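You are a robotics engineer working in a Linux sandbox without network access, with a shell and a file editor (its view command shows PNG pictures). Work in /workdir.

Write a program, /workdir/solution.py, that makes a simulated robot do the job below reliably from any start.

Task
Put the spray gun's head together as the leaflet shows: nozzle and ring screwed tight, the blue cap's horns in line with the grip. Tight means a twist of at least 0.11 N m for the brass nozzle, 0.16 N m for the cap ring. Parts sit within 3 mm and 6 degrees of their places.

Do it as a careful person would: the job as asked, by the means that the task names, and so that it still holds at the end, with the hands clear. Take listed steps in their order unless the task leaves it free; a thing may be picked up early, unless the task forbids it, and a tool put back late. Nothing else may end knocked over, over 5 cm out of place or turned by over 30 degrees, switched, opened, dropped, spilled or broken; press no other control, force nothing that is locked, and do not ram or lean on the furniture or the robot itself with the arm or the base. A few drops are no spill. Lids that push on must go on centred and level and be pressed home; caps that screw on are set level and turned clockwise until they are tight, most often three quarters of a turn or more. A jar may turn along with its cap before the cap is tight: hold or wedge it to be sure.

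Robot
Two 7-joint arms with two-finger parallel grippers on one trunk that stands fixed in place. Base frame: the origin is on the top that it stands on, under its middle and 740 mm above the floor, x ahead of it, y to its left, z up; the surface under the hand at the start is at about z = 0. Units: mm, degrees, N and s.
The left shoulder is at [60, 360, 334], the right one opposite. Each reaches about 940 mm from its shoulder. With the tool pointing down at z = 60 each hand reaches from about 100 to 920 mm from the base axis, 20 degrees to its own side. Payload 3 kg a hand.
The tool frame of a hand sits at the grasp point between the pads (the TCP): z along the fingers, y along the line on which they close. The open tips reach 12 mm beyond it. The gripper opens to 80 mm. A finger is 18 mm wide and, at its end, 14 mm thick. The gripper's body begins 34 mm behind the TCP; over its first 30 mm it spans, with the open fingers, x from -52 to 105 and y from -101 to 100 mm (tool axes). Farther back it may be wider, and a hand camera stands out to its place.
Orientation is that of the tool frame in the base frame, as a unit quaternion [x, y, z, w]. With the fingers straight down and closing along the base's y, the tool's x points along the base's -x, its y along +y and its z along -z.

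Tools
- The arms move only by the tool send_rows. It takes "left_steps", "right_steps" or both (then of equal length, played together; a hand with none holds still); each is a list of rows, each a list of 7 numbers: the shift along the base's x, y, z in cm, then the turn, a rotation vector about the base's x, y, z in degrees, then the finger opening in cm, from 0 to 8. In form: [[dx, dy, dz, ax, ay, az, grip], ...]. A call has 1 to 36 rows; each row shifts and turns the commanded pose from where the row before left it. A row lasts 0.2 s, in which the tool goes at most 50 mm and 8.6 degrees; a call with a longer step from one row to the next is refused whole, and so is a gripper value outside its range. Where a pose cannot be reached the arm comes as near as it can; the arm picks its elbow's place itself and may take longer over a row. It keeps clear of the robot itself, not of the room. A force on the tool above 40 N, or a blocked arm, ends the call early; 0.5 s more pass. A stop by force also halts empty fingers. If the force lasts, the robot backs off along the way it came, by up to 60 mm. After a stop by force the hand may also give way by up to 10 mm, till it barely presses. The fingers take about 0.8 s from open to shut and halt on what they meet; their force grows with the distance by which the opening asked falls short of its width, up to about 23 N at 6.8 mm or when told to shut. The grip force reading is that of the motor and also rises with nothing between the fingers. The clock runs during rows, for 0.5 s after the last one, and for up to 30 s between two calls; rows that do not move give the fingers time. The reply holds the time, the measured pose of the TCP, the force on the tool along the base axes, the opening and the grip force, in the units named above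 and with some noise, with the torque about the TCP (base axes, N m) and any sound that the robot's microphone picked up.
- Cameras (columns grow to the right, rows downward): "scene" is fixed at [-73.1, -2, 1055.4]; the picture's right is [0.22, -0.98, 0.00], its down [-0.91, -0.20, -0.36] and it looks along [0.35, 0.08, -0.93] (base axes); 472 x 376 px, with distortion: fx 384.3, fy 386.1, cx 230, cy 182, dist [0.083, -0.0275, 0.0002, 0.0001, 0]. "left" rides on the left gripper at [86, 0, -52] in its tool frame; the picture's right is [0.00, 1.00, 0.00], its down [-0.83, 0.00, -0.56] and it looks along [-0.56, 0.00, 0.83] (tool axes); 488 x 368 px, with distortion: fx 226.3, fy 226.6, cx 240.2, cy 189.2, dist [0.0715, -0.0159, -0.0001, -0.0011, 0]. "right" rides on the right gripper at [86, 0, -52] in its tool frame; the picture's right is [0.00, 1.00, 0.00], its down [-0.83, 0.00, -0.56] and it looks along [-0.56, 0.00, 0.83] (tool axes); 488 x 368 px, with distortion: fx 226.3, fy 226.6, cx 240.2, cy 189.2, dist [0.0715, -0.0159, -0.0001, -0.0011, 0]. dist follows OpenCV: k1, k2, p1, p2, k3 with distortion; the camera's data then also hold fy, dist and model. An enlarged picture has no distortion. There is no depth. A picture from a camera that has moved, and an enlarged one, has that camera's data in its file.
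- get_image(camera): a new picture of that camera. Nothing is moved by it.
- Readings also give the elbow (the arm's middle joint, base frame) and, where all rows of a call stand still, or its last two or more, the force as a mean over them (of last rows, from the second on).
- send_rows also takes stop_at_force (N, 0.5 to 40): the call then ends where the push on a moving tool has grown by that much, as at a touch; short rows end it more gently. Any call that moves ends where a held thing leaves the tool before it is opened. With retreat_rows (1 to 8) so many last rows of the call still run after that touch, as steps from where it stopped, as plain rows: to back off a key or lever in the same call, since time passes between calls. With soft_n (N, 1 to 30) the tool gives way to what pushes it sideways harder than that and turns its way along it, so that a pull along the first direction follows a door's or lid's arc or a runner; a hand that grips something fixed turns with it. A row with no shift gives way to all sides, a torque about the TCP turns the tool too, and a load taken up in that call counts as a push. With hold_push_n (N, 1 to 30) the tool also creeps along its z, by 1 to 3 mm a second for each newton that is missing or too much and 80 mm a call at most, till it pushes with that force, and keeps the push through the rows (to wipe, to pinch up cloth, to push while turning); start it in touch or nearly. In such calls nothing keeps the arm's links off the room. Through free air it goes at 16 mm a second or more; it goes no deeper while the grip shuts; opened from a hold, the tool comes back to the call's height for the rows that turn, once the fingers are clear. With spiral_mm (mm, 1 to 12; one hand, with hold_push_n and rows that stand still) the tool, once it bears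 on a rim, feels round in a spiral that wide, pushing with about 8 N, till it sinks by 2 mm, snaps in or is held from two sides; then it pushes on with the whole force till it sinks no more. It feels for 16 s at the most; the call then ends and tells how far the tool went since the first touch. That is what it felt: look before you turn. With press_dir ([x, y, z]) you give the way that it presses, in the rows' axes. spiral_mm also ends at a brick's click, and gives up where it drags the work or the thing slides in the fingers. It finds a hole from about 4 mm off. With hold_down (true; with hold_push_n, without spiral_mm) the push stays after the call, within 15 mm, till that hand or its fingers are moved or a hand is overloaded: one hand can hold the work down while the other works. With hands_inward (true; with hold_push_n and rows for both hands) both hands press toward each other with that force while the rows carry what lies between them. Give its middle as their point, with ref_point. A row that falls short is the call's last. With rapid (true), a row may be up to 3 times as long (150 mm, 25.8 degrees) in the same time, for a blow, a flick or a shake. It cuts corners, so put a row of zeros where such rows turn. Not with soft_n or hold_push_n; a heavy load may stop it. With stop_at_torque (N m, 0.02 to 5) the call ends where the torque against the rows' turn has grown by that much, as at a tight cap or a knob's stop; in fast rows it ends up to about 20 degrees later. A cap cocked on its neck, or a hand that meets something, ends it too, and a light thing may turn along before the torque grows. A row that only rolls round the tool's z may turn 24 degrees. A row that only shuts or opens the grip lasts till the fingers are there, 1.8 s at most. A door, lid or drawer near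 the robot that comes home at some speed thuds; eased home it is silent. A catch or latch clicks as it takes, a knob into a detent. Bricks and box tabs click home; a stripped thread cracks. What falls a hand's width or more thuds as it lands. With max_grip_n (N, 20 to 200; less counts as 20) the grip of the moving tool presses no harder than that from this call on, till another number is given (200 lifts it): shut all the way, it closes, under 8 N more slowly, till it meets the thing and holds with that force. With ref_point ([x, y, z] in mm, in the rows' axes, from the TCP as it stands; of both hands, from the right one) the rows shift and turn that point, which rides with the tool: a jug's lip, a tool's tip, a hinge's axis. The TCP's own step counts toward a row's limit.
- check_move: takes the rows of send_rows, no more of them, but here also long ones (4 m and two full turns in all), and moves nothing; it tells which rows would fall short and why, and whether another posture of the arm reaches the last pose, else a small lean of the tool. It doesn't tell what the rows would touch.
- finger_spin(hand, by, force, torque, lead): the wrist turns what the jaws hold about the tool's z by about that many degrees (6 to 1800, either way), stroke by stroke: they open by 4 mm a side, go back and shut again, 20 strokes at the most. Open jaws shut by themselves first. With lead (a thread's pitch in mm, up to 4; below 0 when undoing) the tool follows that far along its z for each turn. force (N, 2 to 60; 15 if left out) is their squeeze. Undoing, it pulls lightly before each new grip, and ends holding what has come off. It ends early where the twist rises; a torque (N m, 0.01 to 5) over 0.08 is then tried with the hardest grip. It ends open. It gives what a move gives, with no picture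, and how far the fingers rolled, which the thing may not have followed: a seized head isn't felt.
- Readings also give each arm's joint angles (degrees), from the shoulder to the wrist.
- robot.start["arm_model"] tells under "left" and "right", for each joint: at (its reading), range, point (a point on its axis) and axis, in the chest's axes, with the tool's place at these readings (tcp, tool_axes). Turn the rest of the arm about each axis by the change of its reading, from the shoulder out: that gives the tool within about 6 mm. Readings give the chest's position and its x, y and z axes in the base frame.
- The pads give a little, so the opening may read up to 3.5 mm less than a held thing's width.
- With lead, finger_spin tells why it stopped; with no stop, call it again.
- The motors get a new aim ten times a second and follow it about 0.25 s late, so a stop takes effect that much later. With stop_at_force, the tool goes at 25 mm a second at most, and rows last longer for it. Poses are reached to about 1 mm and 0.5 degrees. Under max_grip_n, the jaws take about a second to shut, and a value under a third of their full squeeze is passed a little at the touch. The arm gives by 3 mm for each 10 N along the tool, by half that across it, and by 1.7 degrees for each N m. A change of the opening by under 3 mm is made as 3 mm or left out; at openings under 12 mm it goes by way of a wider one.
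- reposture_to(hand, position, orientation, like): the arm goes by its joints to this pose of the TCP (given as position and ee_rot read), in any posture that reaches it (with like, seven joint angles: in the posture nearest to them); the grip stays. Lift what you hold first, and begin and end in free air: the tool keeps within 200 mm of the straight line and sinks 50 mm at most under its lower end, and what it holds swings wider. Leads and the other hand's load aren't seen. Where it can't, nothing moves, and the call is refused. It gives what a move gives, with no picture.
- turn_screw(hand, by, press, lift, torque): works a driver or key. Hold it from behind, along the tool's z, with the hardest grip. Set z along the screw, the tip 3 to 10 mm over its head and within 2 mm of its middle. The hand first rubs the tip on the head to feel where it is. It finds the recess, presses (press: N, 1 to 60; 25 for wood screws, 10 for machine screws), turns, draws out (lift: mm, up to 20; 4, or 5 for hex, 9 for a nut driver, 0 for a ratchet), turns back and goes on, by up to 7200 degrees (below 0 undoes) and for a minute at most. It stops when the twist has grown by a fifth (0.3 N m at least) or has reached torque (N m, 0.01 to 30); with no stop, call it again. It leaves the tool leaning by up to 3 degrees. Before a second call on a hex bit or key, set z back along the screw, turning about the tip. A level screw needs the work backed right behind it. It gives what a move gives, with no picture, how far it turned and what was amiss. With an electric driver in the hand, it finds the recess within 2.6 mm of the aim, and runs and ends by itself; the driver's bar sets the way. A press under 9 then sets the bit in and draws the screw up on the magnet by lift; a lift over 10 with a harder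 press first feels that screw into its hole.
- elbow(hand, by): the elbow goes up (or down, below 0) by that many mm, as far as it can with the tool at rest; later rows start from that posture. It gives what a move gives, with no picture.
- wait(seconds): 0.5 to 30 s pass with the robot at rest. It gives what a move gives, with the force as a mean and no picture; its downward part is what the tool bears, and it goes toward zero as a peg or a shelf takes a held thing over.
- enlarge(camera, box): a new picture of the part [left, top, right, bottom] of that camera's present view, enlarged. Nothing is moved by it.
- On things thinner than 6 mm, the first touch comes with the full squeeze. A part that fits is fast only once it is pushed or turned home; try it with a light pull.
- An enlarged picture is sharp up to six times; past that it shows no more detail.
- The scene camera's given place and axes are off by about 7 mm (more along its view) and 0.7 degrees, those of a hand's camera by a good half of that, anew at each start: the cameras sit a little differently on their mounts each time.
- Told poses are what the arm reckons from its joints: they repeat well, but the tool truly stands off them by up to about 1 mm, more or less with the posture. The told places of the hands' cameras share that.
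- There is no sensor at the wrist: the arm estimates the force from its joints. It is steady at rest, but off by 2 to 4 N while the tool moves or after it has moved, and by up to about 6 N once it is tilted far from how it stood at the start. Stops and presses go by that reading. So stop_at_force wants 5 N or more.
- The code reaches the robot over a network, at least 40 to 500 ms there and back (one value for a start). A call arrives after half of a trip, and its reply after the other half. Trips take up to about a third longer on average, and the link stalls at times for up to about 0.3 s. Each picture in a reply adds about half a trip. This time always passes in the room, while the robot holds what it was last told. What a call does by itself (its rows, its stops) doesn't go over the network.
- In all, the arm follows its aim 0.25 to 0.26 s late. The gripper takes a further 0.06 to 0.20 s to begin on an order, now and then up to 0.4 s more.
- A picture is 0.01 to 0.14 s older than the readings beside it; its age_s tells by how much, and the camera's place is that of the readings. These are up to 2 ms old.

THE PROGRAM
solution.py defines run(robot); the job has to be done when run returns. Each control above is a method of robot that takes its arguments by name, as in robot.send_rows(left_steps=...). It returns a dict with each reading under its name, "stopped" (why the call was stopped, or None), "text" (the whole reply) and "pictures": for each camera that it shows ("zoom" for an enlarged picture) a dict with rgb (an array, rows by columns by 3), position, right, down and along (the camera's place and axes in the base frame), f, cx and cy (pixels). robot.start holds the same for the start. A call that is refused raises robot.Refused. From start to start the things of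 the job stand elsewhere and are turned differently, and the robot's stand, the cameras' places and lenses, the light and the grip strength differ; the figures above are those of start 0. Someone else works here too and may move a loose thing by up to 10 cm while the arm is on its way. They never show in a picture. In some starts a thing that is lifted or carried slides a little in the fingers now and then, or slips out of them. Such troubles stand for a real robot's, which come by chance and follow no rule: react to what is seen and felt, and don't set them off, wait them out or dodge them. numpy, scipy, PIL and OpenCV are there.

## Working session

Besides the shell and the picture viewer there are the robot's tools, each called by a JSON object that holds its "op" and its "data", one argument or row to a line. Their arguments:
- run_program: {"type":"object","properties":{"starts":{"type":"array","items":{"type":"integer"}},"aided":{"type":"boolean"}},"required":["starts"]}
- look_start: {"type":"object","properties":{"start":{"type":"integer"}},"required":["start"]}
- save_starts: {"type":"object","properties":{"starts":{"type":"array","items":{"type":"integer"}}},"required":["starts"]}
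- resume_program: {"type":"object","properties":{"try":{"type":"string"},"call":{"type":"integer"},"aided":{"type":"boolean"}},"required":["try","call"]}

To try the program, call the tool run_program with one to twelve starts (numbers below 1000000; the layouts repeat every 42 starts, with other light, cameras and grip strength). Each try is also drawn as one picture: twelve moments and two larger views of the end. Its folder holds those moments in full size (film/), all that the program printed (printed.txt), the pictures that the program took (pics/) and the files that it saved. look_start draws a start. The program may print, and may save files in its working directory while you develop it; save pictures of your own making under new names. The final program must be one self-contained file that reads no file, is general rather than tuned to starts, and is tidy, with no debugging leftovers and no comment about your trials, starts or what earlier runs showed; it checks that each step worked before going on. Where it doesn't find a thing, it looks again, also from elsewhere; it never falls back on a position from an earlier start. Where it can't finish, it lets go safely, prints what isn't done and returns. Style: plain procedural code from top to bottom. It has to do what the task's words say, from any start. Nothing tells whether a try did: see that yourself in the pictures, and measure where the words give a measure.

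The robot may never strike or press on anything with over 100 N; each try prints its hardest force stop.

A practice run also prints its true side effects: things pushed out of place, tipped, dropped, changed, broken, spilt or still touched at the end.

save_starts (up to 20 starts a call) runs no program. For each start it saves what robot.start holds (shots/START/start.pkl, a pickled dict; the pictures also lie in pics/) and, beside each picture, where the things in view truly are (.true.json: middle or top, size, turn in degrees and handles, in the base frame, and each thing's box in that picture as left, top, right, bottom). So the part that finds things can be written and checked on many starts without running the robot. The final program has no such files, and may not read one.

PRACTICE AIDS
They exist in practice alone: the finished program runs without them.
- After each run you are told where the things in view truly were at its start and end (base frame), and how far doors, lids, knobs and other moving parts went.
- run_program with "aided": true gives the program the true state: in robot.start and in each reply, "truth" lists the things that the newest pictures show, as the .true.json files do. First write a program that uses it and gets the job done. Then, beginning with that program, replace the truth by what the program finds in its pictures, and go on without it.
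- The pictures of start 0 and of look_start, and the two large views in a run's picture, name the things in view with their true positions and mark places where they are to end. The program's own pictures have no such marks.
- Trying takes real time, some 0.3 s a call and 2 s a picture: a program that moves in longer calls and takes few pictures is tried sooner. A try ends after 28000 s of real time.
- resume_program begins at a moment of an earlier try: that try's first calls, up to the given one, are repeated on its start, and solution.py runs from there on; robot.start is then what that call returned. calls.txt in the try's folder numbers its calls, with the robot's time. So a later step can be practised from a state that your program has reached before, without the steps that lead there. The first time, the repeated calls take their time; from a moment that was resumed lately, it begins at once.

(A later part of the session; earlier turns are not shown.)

```bash
cd /workdir && cat src/g_job.py
```

```text
# ---------------------------------------------------------------- taking a part up and putting it down

def stand_off(pose):
    return shifted(pose, -pose[1][:, 2] * STAND_OFF)


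def approach(w, name):
    """Bring an open hand near the part and look at it from there; returns the hand and its grip."""
    for _ in range(4):
        option = take_option(w, plan_pick(w, name, w.parts[name]))
        if not option:
            raise Setback("no hand gets at it")
        if not look_closely(w, option.hand, name):
            w.failures.append((option.hand, option.pose))
            raise Setback("it is not where it was seen")
        position, rotation = tool_pose(w, option.hand)
        grips = [(grip.cost + 0.15 * swung, k, grip) for k, grip in enumerate(find_grips(w, name, w.parts[name], option.grip.family))
                 for swung in [np.linalg.norm(rotvec(grip.pose[1] @ rotation.T))]
                 if swung < 14 and np.linalg.norm(stand_off(grip.pose)[0] - position) < 22 and grip.cost < option.grip.cost + 3]
        if grips:
            return option.hand, min(grips)[2]
    w.failures.append((option.hand, option.pose))
    raise Setback("it looks different from each side")


def look_at_held(w, hand, name, also=()):
    """Check that the hand still has the part; returns its pose in the tool (None if unclear) and the view."""
    if not holding(w, hand):
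        raise Setback("it has left the fingers")
    view = close_view(w, hand, [middle_of(name, compose(tool_pose(w, hand), w.held[hand])), *also], SHAPES[name].radius + 12)
    held, shifted_in_grip = find_held(view, name, w.held[hand])
    if held and shifted_in_grip:
        w.held[hand] = held
    return held, view


def close_on(w, hand, name, pose, least, most):
    """Shut the fingers on the part at this pose, and tell by their opening whether they have it; note how."""
    if not least < set_grip(w, hand, 0) < most:
        set_grip(w, hand, most + 10)
        return False
    held = compose(inverse(tool_pose(w, hand)), pose)
    axis = held[1][:, 2]
    square = EY * np.sign(axis[1]) if abs(axis[1]) > 0.7 else axis * [1, 0, 1]
    rotation = swing(axis, square) @ held[1] if angle(axis, square) < 14 else held[1]
    origin = middle_of(name, held) - rotation[:, 2] * SHAPES[name].height / 2
    across = (origin + SHAPES[name].hull @ rotation.T)[:, 1]
    w.held[hand] = origin - EY * (across.min() + across.max()) / 2, rotation
    return True


def take_up(w, name):
    """Pick the loose part up; returns the hand, and whether it can take the part to the gun as it holds it."""
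    hand, grip = approach(w, name)
    print('GRIP', name, hand, grip.family is seating_grips, grip.family.__name__, grip.pose[0], grip.pose[1][:, 2], grip.pose[1][:, 1], compose(inverse(grip.pose), w.parts[name])[0], round(grip.cost, 1))  #DBG
    if abs(w.grip[hand] - grip.opening) > 3:
        set_grip(w, hand, grip.opening)
    if slide_to(w, hand, stand_off(grip.pose)):
        slide_to(w, hand, grip.pose, step=8, stop_at_force=12)
    widths = (4, grip.width + 4) if grip.family is carrying_grips else (grip.width - 4, grip.width + 2)
    if np.linalg.norm(tool_pose(w, hand)[0] - grip.pose[0]) > 2.5 or not close_on(w, hand, name, w.parts[name], *widths):
        w.failures.append((hand, grip.pose))
        slide_to(w, hand, stand_off(grip.pose), stop_at_force=20)
        raise Setback("the fingers did not get round it")
    forget(w, name)
    slide(w, hand, EZ * STAND_OFF, rest=1)
    held, _ = look_at_held(w, hand, name)
    return hand, bool(held) and angle(held[1][:, 2], -EZ) < 14 and grip.family is seating_grips


def set_down(w, hand, name):
    """Put the held part down where it is easy to take, upright if the grip allows it."""
    width = width_of(w, hand)
    option = take_option(w, plan_set_down(w, hand, name, w.held[hand], width))
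    if not option:
        raise Setback("there is no place to set it down")
    position, rotation = option.pose
    held = look_at_held(w, hand, name)[0] or w.held[hand]
    lowest = min(((held[0] + SHAPES[name].hull @ held[1].T) @ rotation[2]).min() - 0.3,
                 -RELEASE_HEIGHTS[angle(RELEASE_UPS, rotation[2]).argmin()])
    slide_to(w, hand, (np.r_[position[:2], ground_level(w, position, 0) - lowest], rotation), step=8, stop_at_force=7)
    w.parts[name] = compose(tool_pose(w, hand), held)
    print('DOWN', name, w.parts[name][0], tilt_of(w.parts[name]))  #DBG
    set_grip(w, hand, width + 15)
    act(w, "wait", seconds=0.5)
    slide(w, hand, EZ * STAND_OFF, rest=1)
    if not look_closely(w, hand, name):
        forget(w, name)


# ---------------------------------------------------------------- working at the head

# How far over a part's lower face the TCP stands to turn it on the head.
TURNING_HEIGHT = {"seal": 12.5, "nozzle": 14.5, "baffle": 12.5, "cap": 24.0, "ring": 21.0}
# The threads: their pitch, and in N m the twist that ends the running down and that of the last pull.
THREADS = {"nozzle": SimpleNamespace(pitch=1.0, snug=0.13, tight=0.18), "ring": SimpleNamespace(pitch=1.5, snug=0.19, tight=0.27)}
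ROOM_TO_ROLL = (0, -40, 0, 40, 0)
EMPTY_GRIP = 12 * EZ, DOWN


def over_head(w, held, level, yaw):
    """The tool pose that has the held part on the head's axis, at this level and turned by yaw."""
    return compose(compose(w.gun, (EZ * level, turn(EZ * yaw))), inverse(held))


def head_options(w, hand, held, level, yaws, rolls=ROOM_TO_ROLL, costs=0.0):
    """Arm options for bringing a held part down the head's axis, with room to roll the hand there."""
    return reach_options(w, hand, [[over_head(w, held, w.stack_top + 40, yaw)]
                                   + [over_head(w, held, level, yaw + roll) for roll in rolls] for yaw in yaws], costs)


def choose_fitters(w):
    """Note which hands can work at the head, each with what it costs over the better one."""
    costs = {hand: option.cost for hand in HANDS for option in head_options(w, hand, EMPTY_GRIP, 0, range(0, 360, 30))[:1]}
    if not costs:
        raise Trouble("no hand gets to the gun's head")
    w.fitters = {hand: (cost - min(costs.values())) / 2 for hand, cost in costs.items()}


def near_head(w, hand):
    offset = tool_pose(w, hand)[0] - w.gun[0]
    return np.hypot(*offset[:2]) < 30 and offset[2] < 130


def hand_over_head(w, name, anew=False):
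    """Have an open hand stand straight over the head; returns it."""
    hand = next((hand for hand in HANDS if near_head(w, hand)), None)
    if anew or not hand:
        options = [option for hand in w.fitters for option in head_options(w, hand, EMPTY_GRIP, 0, range(0, 360, 30))]
        option = take_option(w, options)
        if not option:
            raise Setback("no hand gets to the head")
        hand = option.hand
    if abs(w.grip[hand] - 2 * GRIP_ZONES[name][0] - 11) > 3:
        set_grip(w, hand, 2 * GRIP_ZONES[name][0] + 11)
    position, rotation = tool_pose(w, hand)
    height = w.gun[0][2] + w.stack_top + 22
    if position[2] < height - 8:
        slide(w, hand, EZ * (height - position[2]), rest=1)
    pose = np.r_[w.gun[0][:2], height], swing(rotation[:, 2], -EZ) @ rotation
    if np.linalg.norm(pose[0] - tool_pose(w, hand)[0]) > 8 or angle(rotation[:, 2], -EZ) > 1.5:
        slide_to(w, hand, pose, rest=1)
    return hand


def level_of(w, name):
    return w.seated[name][0][2]


def sits_well(w, name):
    pose = w.seated[name]
    return HOME[name] - 2.2 < pose[0][2] < SET_ON[name] + 2.2 and np.hypot(*pose[0][:2]) < 2.2 and tilt_of(pose) < 5


def note_seated(w, name, pose):
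    """Note the part's pose on the head, or with no pose that it is off."""
    w.seated.pop(name, None)
    if pose:
        w.seated[name] = pose
    w.stack_top = max([27.0] + [level_of(w, part) + SHAPES[part].height for part in w.seated])
    w.stack_radius = max([6.0] + [SHAPES[part].radius for part in w.seated])


def look_at_head(w, name):
    """See with an open hand whether and how the part sits on the head, from another side too if need be."""
    for anew in (False, True):
        hand = hand_over_head(w, name, anew)
        view = close_view(w, hand, [w.gun[0] - 10 * EZ, w.gun[0] + EZ * (w.stack_top + 5)], 26)
        pose = find_head(w, view, but=name) and find_on_gun(w, view, name)
        if pose:
            break
        w.failures.append((hand, (w.gun[0] + EMPTY_GRIP[0], tool_pose(w, hand)[1])))
    note_seated(w, name, pose)
    if pose and sits_well(w, name):
        straight = swing(pose[1][:, 2], EZ) @ pose[1]
        note_seated(w, name, (EZ * (pose[0][2] if name in THREADS else HOME[name]), straight))
    return bool(pose)


def line_up(w, hand, name, yaw):
    """Bring the held part just over the head by sight; returns its pose in the tool, or None if that fails at this yaw."""
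    for _ in range(4):
        held, view = look_at_held(w, hand, name, [w.gun[0]])
        if not held or angle(held[1][:, 2], -EZ) > 16:
            raise Setback("it sits askew in the fingers")
        if not find_head(w, view, (SHAPES[name], compose(view.tool, held))):
            break
        aim = over_head(w, held, w.stack_top + 4, yaw)
        near = np.linalg.norm(aim[0] - tool_pose(w, hand)[0]) < 3
        if not slide_to(w, hand, aim, step=12, rest=1):
            break
        if near:
            return held
    return None


def lower_on(w, hand, name, held, yaw, search_width):
    """Lower the lined-up part onto the head, feeling round for its way if it bears on a rim; tells whether it went on."""
    def level():
        print('LEVEL', name, local(compose(tool_pose(w, hand), held)[0], w.gun))  #DBG
        return local(compose(tool_pose(w, hand), held)[0], w.gun)[2]

    entered = max(SET_ON[name] + 1.2, ENTRY[name] - 6)
    slide_to(w, hand, over_head(w, held, SET_ON[name] - 1.5, yaw), step=4, stop_at_force=6)
    if level() > entered:
        send(w, hand, [STILL] * 4, hold_push_n=5, spiral_mm=search_width)
    if level() > entered:
        slide(w, hand, EZ * (w.stack_top + 8 - level()), step=12, rest=1)
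        return False
    return True


def set_on(w, hand, name):
    """Take the held part to the gun, lower it onto the head and let go."""
    yaws, yaw = np.arange(0, 360, 20), None
    rolls, costs = ((0,), 10.0 * (yaws % 180 > 0)) if name == "cap" else (ROOM_TO_ROLL, 0.0)
    for search_width in (2, 3, 3, 4):
        if yaw is None:
            option = take_option(w, head_options(w, hand, w.held[hand], SET_ON[name], yaws, rolls, costs))
            if not option:
                raise Setback("the hand does not get it to the gun")
            yaw = yaws[option.index]
        held = line_up(w, hand, name, yaw)
        if not held:
            w.failures.append((hand, option.pose))
            yaw = None
        elif lower_on(w, hand, name, held, yaw, search_width):
            set_grip(w, hand, width_of(w, hand) + 11)
            note_seated(w, name, (EZ * SET_ON[name], np.eye(3)))
            return
    raise Setback("it does not go on")


def reach_round(w, name):
    """Lower an open hand round the part on the head; returns the hand."""
    hand = hand_over_head(w, name)
    middle = middle_of(name, compose(w.gun, w.seated[name]))
    goal = middle + EZ * (TURNING_HEIGHT[name] - SHAPES[name].height / 2), tool_pose(w, hand)[1]
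    slide_to(w, hand, (np.r_[goal[0][:2], tool_pose(w, hand)[0][2]], goal[1]))
    slide_to(w, hand, goal, step=8, stop_at_force=10)
    if tool_pose(w, hand)[0][2] > goal[0][2] + 2.5:
        raise Setback("the fingers do not get round it on the head")
    return hand


def take_off(w, name):
    """Lift a part that sits badly off the head again; returns the hand."""
    hand = reach_round(w, name)
    width = 2 * GRIP_ZONES[name][0]
    if not close_on(w, hand, name, compose(w.gun, w.seated[name]), width - 4, width + 2):
        raise Setback("the fingers do not get hold of it on the head")
    level = level_of(w, name)
    note_seated(w, name, None)
    slide(w, hand, EZ * (w.stack_top + 25 - level), step=8, rest=1, stop_at_force=20)
    return hand


def spin(w, name, by, torque):
    """Turn a threaded part and look at it afterwards; tells whether the twist rose to the torque."""
    hand = reach_round(w, name)
    act(w, "finger_spin", hand=hand, by=by, force=15, torque=torque, lead=float(np.sign(by)) * THREADS[name].pitch)
    twisted = "twist" in (w.reading["stopped"] or "")
    w.aim[hand] = tool_pose(w, hand)[0]
    set_grip(w, hand, 2 * GRIP_ZONES[name][0] + 11)
    if not look_at_head(w, name):
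        raise Setback("it is no longer on the head")
    w.robot.tr(name)  #DBG
    return twisted


def screw_tight(w, name):
    """Run the part down its thread till it is home and the twist rises, and pull it tight; tells whether that worked."""
    idle = 0
    while idle < 3:
        before = level_of(w, name)
        twisted = spin(w, name, 1800, THREADS[name].snug)
        if twisted and level_of(w, name) < HOME[name] + 1.2:
            w.robot.snap(w)  #DBG
            spin(w, name, 60, THREADS[name].tight)
            return True
        idle += level_of(w, name) > before - 0.4
    return False


def unscrew(w, name):
    """Turn a threaded part back till it rises no more."""
    for _ in range(4):
        before = level_of(w, name)
        spin(w, name, -540, 2 * THREADS[name].tight)
        if not before + 0.5 < level_of(w, name) < SET_ON[name] - 0.4:
            return


def horn_error(w):
    """By how much the cap's horns are turned out of line with the gun's grip."""
    rotation = w.seated["cap"][1]
    return (np.degrees(np.arctan2(rotation[1, 0], rotation[0, 0])) + 90) % 180 - 90


def align_horns(w):
    """Turn the cap on the head till its horns are in line with the grip; tells whether they are."""
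    for _ in range(8):
        error = horn_error(w)
        print('HORN', error)  #DBG
        if abs(error) < 1.8:
            break
        hand = reach_round(w, "cap")
        set_grip(w, hand, 0)
        turned = slide_to(w, hand, (w.aim[hand], turn(-EZ * np.clip(error, -35, 35)) @ tool_pose(w, hand)[1]), rest=2)
        set_grip(w, hand, 2 * GRIP_ZONES["cap"][0] + 11)
        if not turned:
            hand_over_head(w, "cap")
            hand_over_head(w, "cap", anew=True)
        if not look_at_head(w, "cap"):
            raise Setback("the cap is no longer on the head")
    return abs(horn_error(w)) < 3.5


def tighten_ring(w):
    """Screw the ring tight with the horns in line, slackening it again if it has dragged the cap round."""
    for _ in range(3):
        if not screw_tight(w, "ring"):
            return False
        if not look_at_head(w, "cap"):
            raise Trouble("the cap does not show under the ring")
        print('HORN', horn_error(w))  #DBG
        if abs(horn_error(w)) < 3.2:
            return True
        spin(w, "ring", -120, 2 * THREADS["ring"].tight)
        align_horns(w)
    screw_tight(w, "ring")
    raise Trouble("the horns do not stay in line with the grip")


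def make_fast(w, name):
    """Do what a part needs once it is on the head; tells whether that worked."""
    if name == "nozzle":
        return screw_tight(w, name)
    if name == "cap":
        return align_horns(w)
    return name != "ring" or tighten_ring(w)


# ---------------------------------------------------------------- the job

def get_clear(w, name):
    """After a setback: lift the hands off the work and give up what is no longer known."""
    for hand in HANDS:
        if hand in w.held and not holding(w, hand):
            w.last_seen[name] = tool_pose(w, hand)[0]
            set_grip(w, hand, 2 * SHAPES[name].radius + 14)
        if near_head(w, hand):
            slide(w, hand, EZ * max(w.gun[0][2] + w.stack_top + 45 - tool_pose(w, hand)[0][2], 0), step=12, stop_at_force=20)
    forget(w, name)


def locate(w, name):
    """Find a part whose place is not known, on the head or about the board."""
    at_head = name in w.seated or any(near_head(w, hand) for hand in HANDS)
    if not (at_head and look_at_head(w, name) or search(w, name) or look_at_head(w, name)):
        raise Trouble(f"the {name} is not to be seen")


def fit_part(w, name):
    """Get the part onto the head and make it fast, by as many changes of grip and new beginnings as that takes."""
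    for _ in range(16):
        w.robot.snap(w)  #DBG
        try:
            for hand in list(w.held):
                set_down(w, hand, name)
            if name not in w.parts:
                locate(w, name)
            if name in w.seated and sits_well(w, name) and make_fast(w, name):
                return
            if name in w.seated and name in THREADS and level_of(w, name) < SET_ON[name] + 2.2:
                unscrew(w, name)
            hand, ready = (take_off(w, name), True) if name in w.seated else take_up(w, name)
            if ready:
                set_on(w, hand, name)
        except Setback as setback:
            print(f"The {name}: {setback}. Beginning again.")
            get_clear(w, name)
    raise Trouble(f"the {name} could not be put on")


def stand_back(w, name):
    """Put down what is still held, and take the hands away from the work."""
    for hand in HANDS:
        try:
            if holding(w, hand):
                set_down(w, hand, name)
        except Setback:
            if holding(w, hand):
                slide(w, hand, -EZ * tool_pose(w, hand)[0][2], stop_at_force=6)
        if hand in w.held or w.grip[hand] == 0:
            set_grip(w, hand, width_of(w, hand) + 12)
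        if tool_pose(w, hand)[0][2] < 300:
            rise(w, hand, 60)
            park(w, hand)


def job(robot):
    w = make_world(robot)
    robot.w = w  #DBG
    to_do = list(ORDER)
    try:
        for hand in HANDS:
            calibrate_camera(w, hand)
        survey(w)
        choose_fitters(w)
        print('BARE', look_at_head(w, 'seal'))  #DBG
        for name in ORDER:
            fit_part(w, name)
            to_do.remove(name)
        print("The head is together: nozzle and ring are tight, and the horns are in line with the grip.")
    except (Trouble, Setback, robot.Refused) as trouble:
        print(f"Stopping: {trouble}. Not done: {', '.join(to_do)}.")
    stand_back(w, to_do[0] if to_do else None)
```

```bash
cd /workdir && cat src/e_look.py
```

```text
# ---------------------------------------------------------------- finding things

def measure_mount(w, hand):
    """Find how the hand's camera really sits, from the open fingers' pads in its picture."""
    origin, told = (np.zeros(3), np.eye(3)), w.told_mount[hand]
    pads = wire_shape([(edge + [0, 40, 0]) * [1, side, 1] for edge in PAD_EDGES for side in (1, -1)])
    position, rotation = tool_pose(w, hand)
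    views = [close_view(w, hand, position + side * 45 * rotation[:, 1], 27) for side in (1, -1)]
    shifts = grid(span(12, 0.8), span(12, 0.8), span(24, 1.6)) @ told[1].T
    scores = 0
    for view in views:
        view.pose, view.tool = told, None
        points, _, normals = visible_edges(view, pads, origin, 2.0)
        scores += edge_scores(view, project(view, points - shifts[:, None]), normals, 3)
    rough = shifted(told, shifts[scores.argmax()])
    numbers, shares = fit_edges(lambda x: [(view, nudged(rough, x), pads, origin) for view in views],
                                [5, 5, 5, 0.25, 0.25, 0.25], (1.0, 0.6, 0.4, 0.3), spacing=0.4)
    if shares.min() > 0.5:
        w.mount[hand] = nudged(rough, numbers)
    return shares.min() > 0.5


def look_down(w, point, hands=HANDS, height=520.0):
    """Bring a hand's camera high over the point; returns that hand, or None."""
    options = []
    for hand in hands:
        choices = grid([0, -30, 30, -60, 60, -90, 90, 180], [-32, -20], [0, 50, -50])
        poses = [viewing_pose(w, hand, point, height + rise, yaw, lean, -32 - lean) for yaw, lean, rise in choices]
        options += free_options(w, hand, poses, np.abs(choices - [0, -32, 0]) @ [0.03, 0.05, 0.02])
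    option = take_option(w, options)
    return option and option.hand


def calibrate_camera(w, hand):
    """Measure the camera's mount, against another background if the pads do not show well."""
    for x, y in ((320, 0), (250, 150), (250, -150)):
        if measure_mount(w, hand):
            return
        look_down(w, np.array([x, y, 0.0]), [hand])
    raise Trouble(f"the {hand} camera does not show its own fingers")


def planar(pose, x, y, yaw):
    return pose[0] + [x, y, 0], turn(EZ * yaw) @ pose[1]


def warmth(rgb):
    rgb = rgb.astype(np.float32)
    return (rgb[..., 0] - rgb[..., 2]) / (rgb[..., 0] + rgb[..., 2] + 20)


def largest_patch(mask):
    """The pixels (column, row) of the mask's largest patch."""
    count, labels, stats, _ = cv2.connectedComponentsWithStats(cv2.morphologyEx(np.uint8(mask), cv2.MORPH_OPEN, np.ones((3, 3))))
    return np.argwhere(labels == 1 + stats[1:, -1].argmax())[:, ::-1] if count > 1 else np.zeros((0, 2))


def wood_in(view):
    warm = cv2.GaussianBlur(warmth(view.rgb), (0, 0), 1)
    return warm > np.median(warm) + 0.14


def find_board(view):
    """The pose of the wooden board, as far as it shows, and whether all of it does."""
    points = on_level(view, largest_patch(wood_in(view)), BOARD_SIZE[2])
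    if len(points) < 1500:
        return None, False
    middle, size, yaw = cv2.minAreaRect(np.float32(points[:, :2]))
    yaw = (yaw + 90 * (size[0] > size[1]) + 90) % 180 - 90
    rough = np.array([*middle, BOARD_SIZE[2] / 2]), turn(EZ * yaw)
    numbers, shares = fit_edges(lambda x: [(view, view.pose, SHAPES["board"], planar(rough, *x))], [15, 15, 3], (16, 10, 6, 5), spacing=6)
    return planar(rough, *numbers), shares[0] > 0.4 and np.abs(sorted(size) - BOARD_SIZE[:2]).max() < 45


def leaflet_pose(x, y, yaw):
    return np.array([x, y, 0.0]), turn(EZ * yaw) @ turn(EY * LEAFLET_LEAN)


def find_leaflet(view, board):
    """The pose of the leaflet behind the board, from where its pale face begins; or None."""
    half, height = LEAFLET_SIZE[0] / 2, LEAFLET_SIZE[1]
    rim = np.array([(0, y, 0) for y in np.linspace(-half + 10, half - 10, 20)]
                   + [(0, side * half, z) for side in (1, -1) for z in np.linspace(10, height / 2, 10)])
    inward = np.array([EZ] * 20 + [-EY] * 10 + [EY] * 10)
    light = cv2.GaussianBlur(np.log(view.rgb.astype(np.float32) + 10), (0, 0), 0.8)
    blocked = behind_fingers(view, on_level(view, grid(range(view.size[1]), range(view.size[0]))[:, ::-1], 0))
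    usable = cv2.erode(np.float32(~blocked.reshape(view.size[::-1]) & view.rgb.any(2)), np.ones((7, 7)))
    best = np.array([board[0][0] + 220, board[0][1], 0])
    for reach, step, depth in (((130, 420, 30), (5, 10, 3), 7), ((8, 14, 3), (1, 2, 0.5), 3)):
        trials = best + grid(*map(span, reach, step))
        rotations = turn(trials[:, 2:] * EZ) @ turn(EY * LEAFLET_LEAN)
        within, beyond = (project(view, (trials * [1, 1, 0])[:, None] + (rim + side * depth * inward) @ rotations.transpose(0, 2, 1))
                          for side in (1, -1))
        rise = (sample(light, within) - sample(light, beyond)).min(-1)
        scores = (np.clip(rise / 0.25, -1, 1) * sample(usable, within) * sample(usable, beyond)).mean(1)
        best = trials[scores.argmax()]
    return leaflet_pose(*best) if scores.max() > 0.3 else None


def find_gun(w, hand, view):
    """The pose of the gun's head over its stand's plate, or None."""
    plate = top_rim(*PLATE)
    middle, shifts = w.board[0] * [1, 1, 0] + EZ * HEAD_HEIGHT, grid(span(70, 5), span(180, 5), [0]) @ w.board[1].T
    rough = max((best_shift(view, plate, (middle - 40 * turn(EZ * yaw) @ EY, turn(EZ * yaw)), shifts, 4.0, 60)
                 for yaw in range(0, 180, 4)), key=lambda found: found[1])[0]
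    view = close_view(w, hand, rough[0] + rough[1] @ [0, 40, -70], 130)
    numbers, shares = fit_edges(lambda x: [(view, view.pose, plate, planar(rough, *x))], [8, 8, 3], (8, 5, 3, 2), spacing=3)
    ends = [compose(planar(rough, *numbers), end) for end in ((np.zeros(3), np.eye(3)), (80 * EY, turn(EZ * 180)))]
    gun = max((best_shift(view, SHAPES["head"], end, grid(span(6, 1), span(6, 1), [0]), 1.0) for end in ends),
              key=lambda found: found[1])[0]
    gun, share = fit_pose([close_view(w, hand, gun[0], 30)], SHAPES["head"], gun, (2, 2, 0.3), 0.01)
    return gun if min(shares[0], share) > 0.4 else None


def solid_corners(solid):
    if len(solid) == 2:
        return grid(*zip(*solid)).astype(float)
    a, b, radius = np.array(solid[0], float), np.array(solid[1], float), solid[2]
    rim = turn(np.outer(np.arange(0, 360, 30), EZ)) @ EX * radius * 1.04 @ swing(EZ, b - a).T
    return np.vstack([a + rim, b + rim])


def silhouette(view, points):
    """Which pixels the convex hull of the points covers, as far as it lies in front of the camera."""
    mask = np.zeros(view.rgb.shape[:2], np.uint8)
    depth = local(points, view.pose)[:, 2:] - 15
    front = depth[:, 0] > 0
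    if front.any():
        share = depth[front] / (depth[front] - depth[~front, None])
        cuts = points[front] + (points[~front, None] - points[front]) * share
        pixels = project(view, np.vstack([points[front], cuts.reshape(-1, 3)]))
        corners = cv2.convexHull(np.float32(pixels))
        frame = np.float32([(-9, -9), (view.size[0] + 9, -9), view.size + 9, (-9, view.size[1] + 9)])
        area, shown = cv2.intersectConvexConvex(corners, frame)
        if area > 0:
            cv2.fillConvexPoly(mask, np.int32(np.round(shown)), 1)
    return mask > 0


def open_ground(w, view):
    """Which pixels show the board or the table, rather than the gun, the leaflet or the robot."""
    base = np.zeros(3), np.eye(3)
    things = [(base, MAST_SOLIDS), (w.gun, GUN_SOLIDS + [((0, 0, 0), (0, 0, w.stack_top), w.stack_radius + 3)])]
    things += [(base, foot_solids(arm)) for arm in w.arms.values()] + [(w.board, OFF_THE_TABLE)]
    if w.leaflet is not None:
        half = LEAFLET_SIZE[0] / 2 + 3
        things.append((w.leaflet, [((0, -half, -2), (1, half, LEAFLET_SIZE[1]))]))
    if view.tool is not None:
        things.append((view.tool, [((-x, side * (view.width / 2 + inner), near), (x, side * (view.width / 2 + outer), far))
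                                   for side in (1, -1) for x, inner, outer, near, far in FINGER_BOXES]))
    covered = np.any([silhouette(view, pose[0] + solid_corners(solid) @ pose[1].T) for pose, solids in things for solid in solids], 0)
    return cv2.erode(np.uint8(view.rgb.any(2) & ~covered), np.ones((5, 5), np.uint8))


def standing_out(image, scale, size):
    """By how much things up to this size in mm rise above their surroundings."""
    shrink = min(1.5 / scale, 1)
    wide, narrow = (np.ones((2 * int(scale * shrink * across / 2) + 1,) * 2, np.uint8) for across in (62, size))
    rim = max(len(wide), len(narrow))
    small = np.pad(cv2.resize(image, None, fx=shrink, fy=shrink, interpolation=cv2.INTER_AREA), rim, "edge")
    ground = cv2.morphologyEx(cv2.morphologyEx(small, cv2.MORPH_CLOSE, wide), cv2.MORPH_OPEN, narrow)
    return image - cv2.resize(ground[rim:-rim, rim:-rim], image.shape[::-1])


def likeness(view, name, scale):
    """Per pixel, from 0 to 1: how much it looks like the part, at scale pixels to the mm."""
    red, green, blue = np.moveaxis(np.log(cv2.GaussianBlur(view.rgb.astype(np.float32), (0, 0), 0.8) + 10), 2, 0)
    if name == "seal":
        value = standing_out(np.minimum(red, blue), scale, 36) / 0.2 - 0.1 - 5 * np.maximum(np.abs(red - blue) - 0.2, 0)
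    elif name == "nozzle":
        value = standing_out(np.minimum(red, green) - blue, scale, 40) / 0.3 - 0.1
    elif name == "ring":
        value = standing_out(-np.maximum(red, blue), scale, 70) / 0.3 - 0.2 - 2 * np.abs(red - blue)
    else:
        value = (red - green - 0.4 if name == "baffle" else blue - red - 0.3) / 0.2
    return np.clip(value, 0, 1)


def sightings(w, view, name):
    """Places in the view that look like the part: (strength, point), the likeliest first."""
    nearest = on_level(view, view.size / 2, 15.0)
    scale = view.focal / local(nearest, view.pose)[2]
    strength = cv2.GaussianBlur(likeness(view, name, scale) * open_ground(w, view), (0, 0), 0.75 * scale * SHAPES[name].radius)
    found = []
    for _ in range(3):
        _, peak, _, pixel = cv2.minMaxLoc(strength)
        point = on_level(view, pixel, 15.0)
        if peak > 0.1 and beside_board(w, point) < 330:
            found.append((peak, point))
        cv2.circle(strength, pixel, int(scale * 2 * SHAPES[name].radius), 0, -1)
    return found


def settled(w, name, pose, eye):
    """The pose moved along the line of sight till the part rests on the board or the table."""
    hull = pose[0] + SHAPES[name].hull @ pose[1].T
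    lowest = hull[:, 2].min()
    level = ground_level(w, hull[hull[:, 2] < lowest + 4].mean(0), 3)
    way = middle_of(name, pose) - eye
    return shifted(pose, way * (level - lowest) / way[2])


def lying_ways(name):
    """Rotations in which the part may lie: on a face, on its side or across the board's edge."""
    axes = [(tilt, heading) for tilt, first in ((17, 0), (30, 15), (43, 0)) for heading in range(first, 360, 30)]
    for tilt in RESTING_TILTS[name]:
        axes += [(tilt, heading) for heading in range(0, 1 if tilt % 180 == 0 else 180 if name in REVERSIBLE else 360, 12)]
    return [turn(EZ * heading) @ turn(EY * tilt) @ turn(EZ * roll)
            for tilt, heading in axes for roll in ((0,) if SHAPES[name].round else range(0, 180, 30))]


def unsupported(w, name, pose):
    """Whether the part could not stay in this pose, since it leans on nothing."""
    tilt = tilt_of(pose)
    resting = np.abs(np.array(RESTING_TILTS[name]) - (min(tilt, 180 - tilt) if name in REVERSIBLE else tilt)).min() < 8
    return not resting and np.ptp(ground_level(w, pose[0] + SHAPES[name].hull @ pose[1].T * 1.15, 0)) == 0


def recognise(w, view, name, point, rotations):
    """The pose of the part near the point, from these rough rotations; None if it is not there."""
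    shape, eye = SHAPES[name], view.pose[0]
    scale = view.focal / np.linalg.norm(point - eye)
    shown = open_ground(w, view) * silhouette(view, point + grid(*[(-shape.radius - 17, shape.radius + 17)] * 2, [-15, 15])) > 0
    alike = likeness(view, name, scale) * shown
    shifts = grid(span(10, 1.25), span(10, 1.25), [0])

    def colours(pose):
        """How much of the outline the part's colour fills, and how much of that colour the outline holds."""
        within = alike[shown & silhouette(view, pose[0] + shape.hull @ pose[1].T)]
        return within.sum() / max(len(within), 1), within.sum() / max(alike.sum(), 1)

    def merit(found):
        pose, edges = found
        return edges + np.dot(colours(pose), (0.5, 1.5)) - 0.15 * (unsupported(w, name, pose) or tilt_of(pose) > 135)

    def refined(pose):
        give = 15 if tilt_of(pose) > 5 else 4
        for reaches, lift in (((2.5, 1.8, 1.2), 1.5), ((1.2, 0.8, 0.5, 0.4), 1.0 if give > 4 else 0.1)):
            pose, share = fit_pose([view], shape, settled(w, name, pose, eye), (5, 5, lift), give, reaches=reaches)
        return pose, share

    def guess(middle, rotation):
        return best_shift(view, shape, settled(w, name, (middle - rotation[:, 2] * shape.height / 2, rotation), eye), shifts, 1.0, 120)

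    fits = [refined(pose) for pose, _ in sorted((guess(point, rotation) for rotation in rotations), key=merit)[-8:]]
    pose, share = max(fits, key=merit)
    if share < 0.6:
        fits += [refined(guess(middle_of(name, pose), turn(10 * way) @ pose[1])[0]) for way in (EX, -EX, EY, -EY)]
        pose, share = max(fits, key=merit)
    fill, held = colours(pose)
    print('   recognise', name, middle_of(name, pose), round(tilt_of(pose)), np.round(np.array([share, fill, held]) * 100))  #DBG
    if name in REVERSIBLE and tilt_of(pose) > 90:
        pose = compose(pose, (EZ * shape.height, turn(EX * 180)))
    if tilt_of(pose) < 6:
        rotation = swing(pose[1][:, 2], EZ) @ pose[1]
        pose = middle_of(name, pose) - EZ * shape.height / 2, rotation
    return pose if share > 0.42 and fill > 0.25 and held > 0.55 else None


def spot_parts(w, hand, view, names):
    """Take a close look at whatever looks like one of these parts in the view, and note those that are."""
    for name in names:
        for _, point in sightings(w, view, name):
            pose = recognise(w, close_view(w, hand, point, 40), name, point, lying_ways(name))
            if pose:
                w.parts[name] = pose
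                break


def loose_parts(w):
    return [name for name in ORDER if name not in w.seated]


def survey(w):
    """Find the board, the leaflet, the gun and the loose parts from high above."""
    places = [np.array([310.0, y, 0]) for y in (0, -450, 450, -200, 200)]
    for _ in range(8):
        point = places.pop(0) if places else np.array([400.0, 0, 0])
        hand = look_down(w, point, height=540)
        view = hand and wide_view(w, hand)
        board, whole = find_board(view) if view else (None, False)
        if board is None:
            continue
        above = board[0] * [1, 1, 0] + 30 * EX
        if np.linalg.norm((above - point) * [2, 1, 1]) > 150:
            places.insert(0, above)
        elif whole:
            w.board, w.leaflet = board, find_leaflet(view, board)
            gun = find_gun(w, hand, view)
            if gun:
                w.gun = gun
                spot_parts(w, hand, view, loose_parts(w))
                return
            places.insert(0, above + np.array([-40, 40, 0]) * (1 if point[1] < above[1] + 20 else -1))
    raise Trouble("the gun is not to be seen")


def forget(w, name):
    if name in w.parts:
        w.last_seen[name] = w.parts.pop(name)[0]


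def search(w, name):
    """Look for a part, from over where it was and then from all round the board; tells whether it was found."""
    middle = w.board[0] * [1, 1, 0]
    places = [(0, 0, 540), (-90, 250, 420), (-90, -250, 420), (130, 220, 460), (130, -220, 460), (-110, 0, 400), (120, 0, 460),
              (50, 520, 500), (50, -520, 500)]
    forget(w, name)
    if name in w.last_seen:
        places.insert(0, (*(w.last_seen[name] - middle)[:2] * 0.7, 450))
    for x, y, height in places:
        hand = look_down(w, middle + [x, y, 0], height=height)
        if hand:
            spot_parts(w, hand, wide_view(w, hand), loose_parts(w))
            if name in w.parts:
                return True
    return False


def look_closely(w, hand, name):
    """Measure a part again, and the board's edge beside it; tells whether it was still there."""
    middle = middle_of(name, w.parts[name])
    view = close_view(w, hand, middle, SHAPES[name].radius + 24)
    pose = recognise(w, view, name, middle, [w.parts[name][1]] + lying_ways(name))
    if pose:
        w.parts[name] = pose
        numbers, shares = fit_edges(lambda x: [(view, view.pose, SHAPES["board"], planar(w.board, *x, 0))], [2, 2], (3, 2, 1.2),
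                                    [(SHAPES[name], pose)], 1.5)
        print('   board', numbers, shares)  #DBG
        if shares[0] > 0.5:
            w.board = planar(w.board, *numbers, 0)
    return pose is not None


def find_held(view, name, held):
    """The pose in the tool of the part between the fingers, and whether it has slid or swung; no pose if it does not show."""
    shape, spin = SHAPES[name], 0.01 if SHAPES[name].round else 8

    def moved(pose, numbers):
        pivot = middle_of(name, pose)
        swung = turn(numbers[3:5] @ np.eye(3)[:2])
        return compose(view.tool, (pivot + numbers[:3] + swung @ (pose[0] - pivot), swung @ pose[1] @ turn(EZ * numbers[5])))

    def refined(pitches, shifts, spread):
        rough = max((best_shift(view, shape, moved(held, np.array([0, 0, 0, 0, pitch, 0])), shifts @ view.tool[1].T, 0.7, 140)
                     for pitch in pitches), key=lambda guess: guess[1])[0]
        rough = compose(inverse(view.tool), rough)
        numbers, shares = fit_edges(lambda x: [(view, view.pose, shape, moved(rough, x))], spread, (1.5, 1.0, 0.6, 0.4), spacing=0.6)
        return shares[0], compose(inverse(view.tool), moved(rough, numbers))

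    kept = refined([0], np.zeros((1, 3)), [0.5, 0.3, 0.5, 0.7, 1.5, spin])
    loose = max((refined(pitch + span(8, 8), grid(span(9, 0.7), [0], span(10, 0.7)), [1.5, 0.3, 1.5, 1, 8, spin])
                 for pitch in span(48, 24)), key=lambda fit: fit[0])
    print('   held', name, held[0], *[f"| {p[0]} ax{p[1][:2, 2] * 57.3} y{np.degrees(np.arctan2(p[1][1,0],p[1][1,1])):.0f} {s:.2f}" for s, p in (kept, loose)])  #DBG
    share, pose = loose if loose[0] > kept[0] + 0.04 else kept
    return pose if share > 0.4 else None, share > kept[0]


def head_shapes(w, but=None):
    """The head and the parts that are on it: name, shape and pose."""
    return [("head", SHAPES["head"], w.gun)] + [(name, SHAPES[name], compose(w.gun, pose))
                                                 for name, pose in w.seated.items() if name != but]


def find_head(w, view, cover=None, but=None):
    """Measure again where the head is, with the parts on it; tells whether it shows where it should."""
    def covers(shift):
        return [(shape, shifted(pose, shift)) for _, shape, pose in head_shapes(w)] + ([cover] if cover else [])

    counts = np.array([len(visible_edges(view, shape, pose, 0.7, covers(0))[0]) for _, shape, pose in head_shapes(w, but)])
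    shown, weights = list(itertools.compress(head_shapes(w, but), counts > 45)), counts[counts > 45]
    if not shown:
        return False

    def refined(rough):
        def staging(numbers):
            return [(view, view.pose, shape, shifted(pose, rough + numbers[:3] + play))
                    for (_, shape, pose), play in zip(shown, numbers[3:].reshape(-1, 3))]

        spread = [1.5, 1.5, 0.3] + [play for name, _, _ in shown for play in PLAY[name]]
        numbers, shares = fit_edges(staging, spread, (1.2, 0.8, 0.5, 0.4), covers(rough), 0.5)
        return np.sum(shares * weights) / weights.sum(), rough + numbers[:3]

    shifts = grid(span(4.5, 0.5), span(4.5, 0.5), [0])
    scores = weights @ [shift_scores(view, shape, pose, shifts, 0.7, 120, covers(0)) for _, shape, pose in shown]
    share, shift = max(refined(np.zeros(3)), refined(shifts[scores.argmax()]), key=lambda fit: fit[0])
    print('   head', w.gun[0] + shift, shift, round(share, 2))  #DBG
    if share > 0.4:
        w.gun = shifted(w.gun, shift)
    return share > 0.4


def find_on_gun(w, view, name):
    """The pose, in the gun's frame, of a part that is on the head, well or askew; None if it does not show there."""
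    shape, covers = SHAPES[name], [(shape, pose) for _, shape, pose in head_shapes(w, name)]
    yaws, levels = [0] if shape.round else range(0, 180, 8), np.arange(HOME[name] - 2, 30, 0.6)

    def guess(rotations, shifts):
        return max((best_shift(view, shape, compose(w.gun, (np.zeros(3), rotation)), shifts, 0.7, 200, covers)
                    for rotation in rotations), key=lambda found: found[1])[0]

    def refined(pose, spread, give):
        return fit_pose([view], shape, pose, spread, give, covers, reaches=(1.2, 0.8, 0.5, 0.4), spacing=0.5)

    upright = guess([turn(EZ * yaw) for yaw in yaws], grid([0], [0], levels))
    pose, share = max((refined(shifted(upright, EZ * rise), (*PLAY[name][:2], 2), 0.3) for rise in span(0.9, 0.9)),
                      key=lambda fit: fit[1])
    if share < 0.5 or local(pose[0], w.gun)[2] > SET_ON[name] + 2:
        for heading in range(0, 360, 45):
            tilted = [turn(turn(EZ * heading) @ EX * tilt) @ turn(EZ * yaw) for tilt in (7, 15, 25) for yaw in yaws[::3]]
            askew = refined(guess(tilted, grid(span(4, 1), span(4, 1), levels[::2])), (1, 1, 2), 8)
            if askew[1] > share + 0.08:
                pose, share = askew
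    scale = view.focal / np.linalg.norm(pose[0] - view.pose[0])
    within = likeness(view, name, scale)[silhouette(view, pose[0] + shape.hull @ pose[1].T)]
    coloured = name in ("seal", "ring") or within.sum() > 0.15 * len(within)
    pose = compose(inverse(w.gun), pose)
    print('   on gun', name, pose[0], rotvec(pose[1]), round(share, 2), round(float(within.mean()), 2))  #DBG
    return pose if share > 0.43 and coloured else None
```

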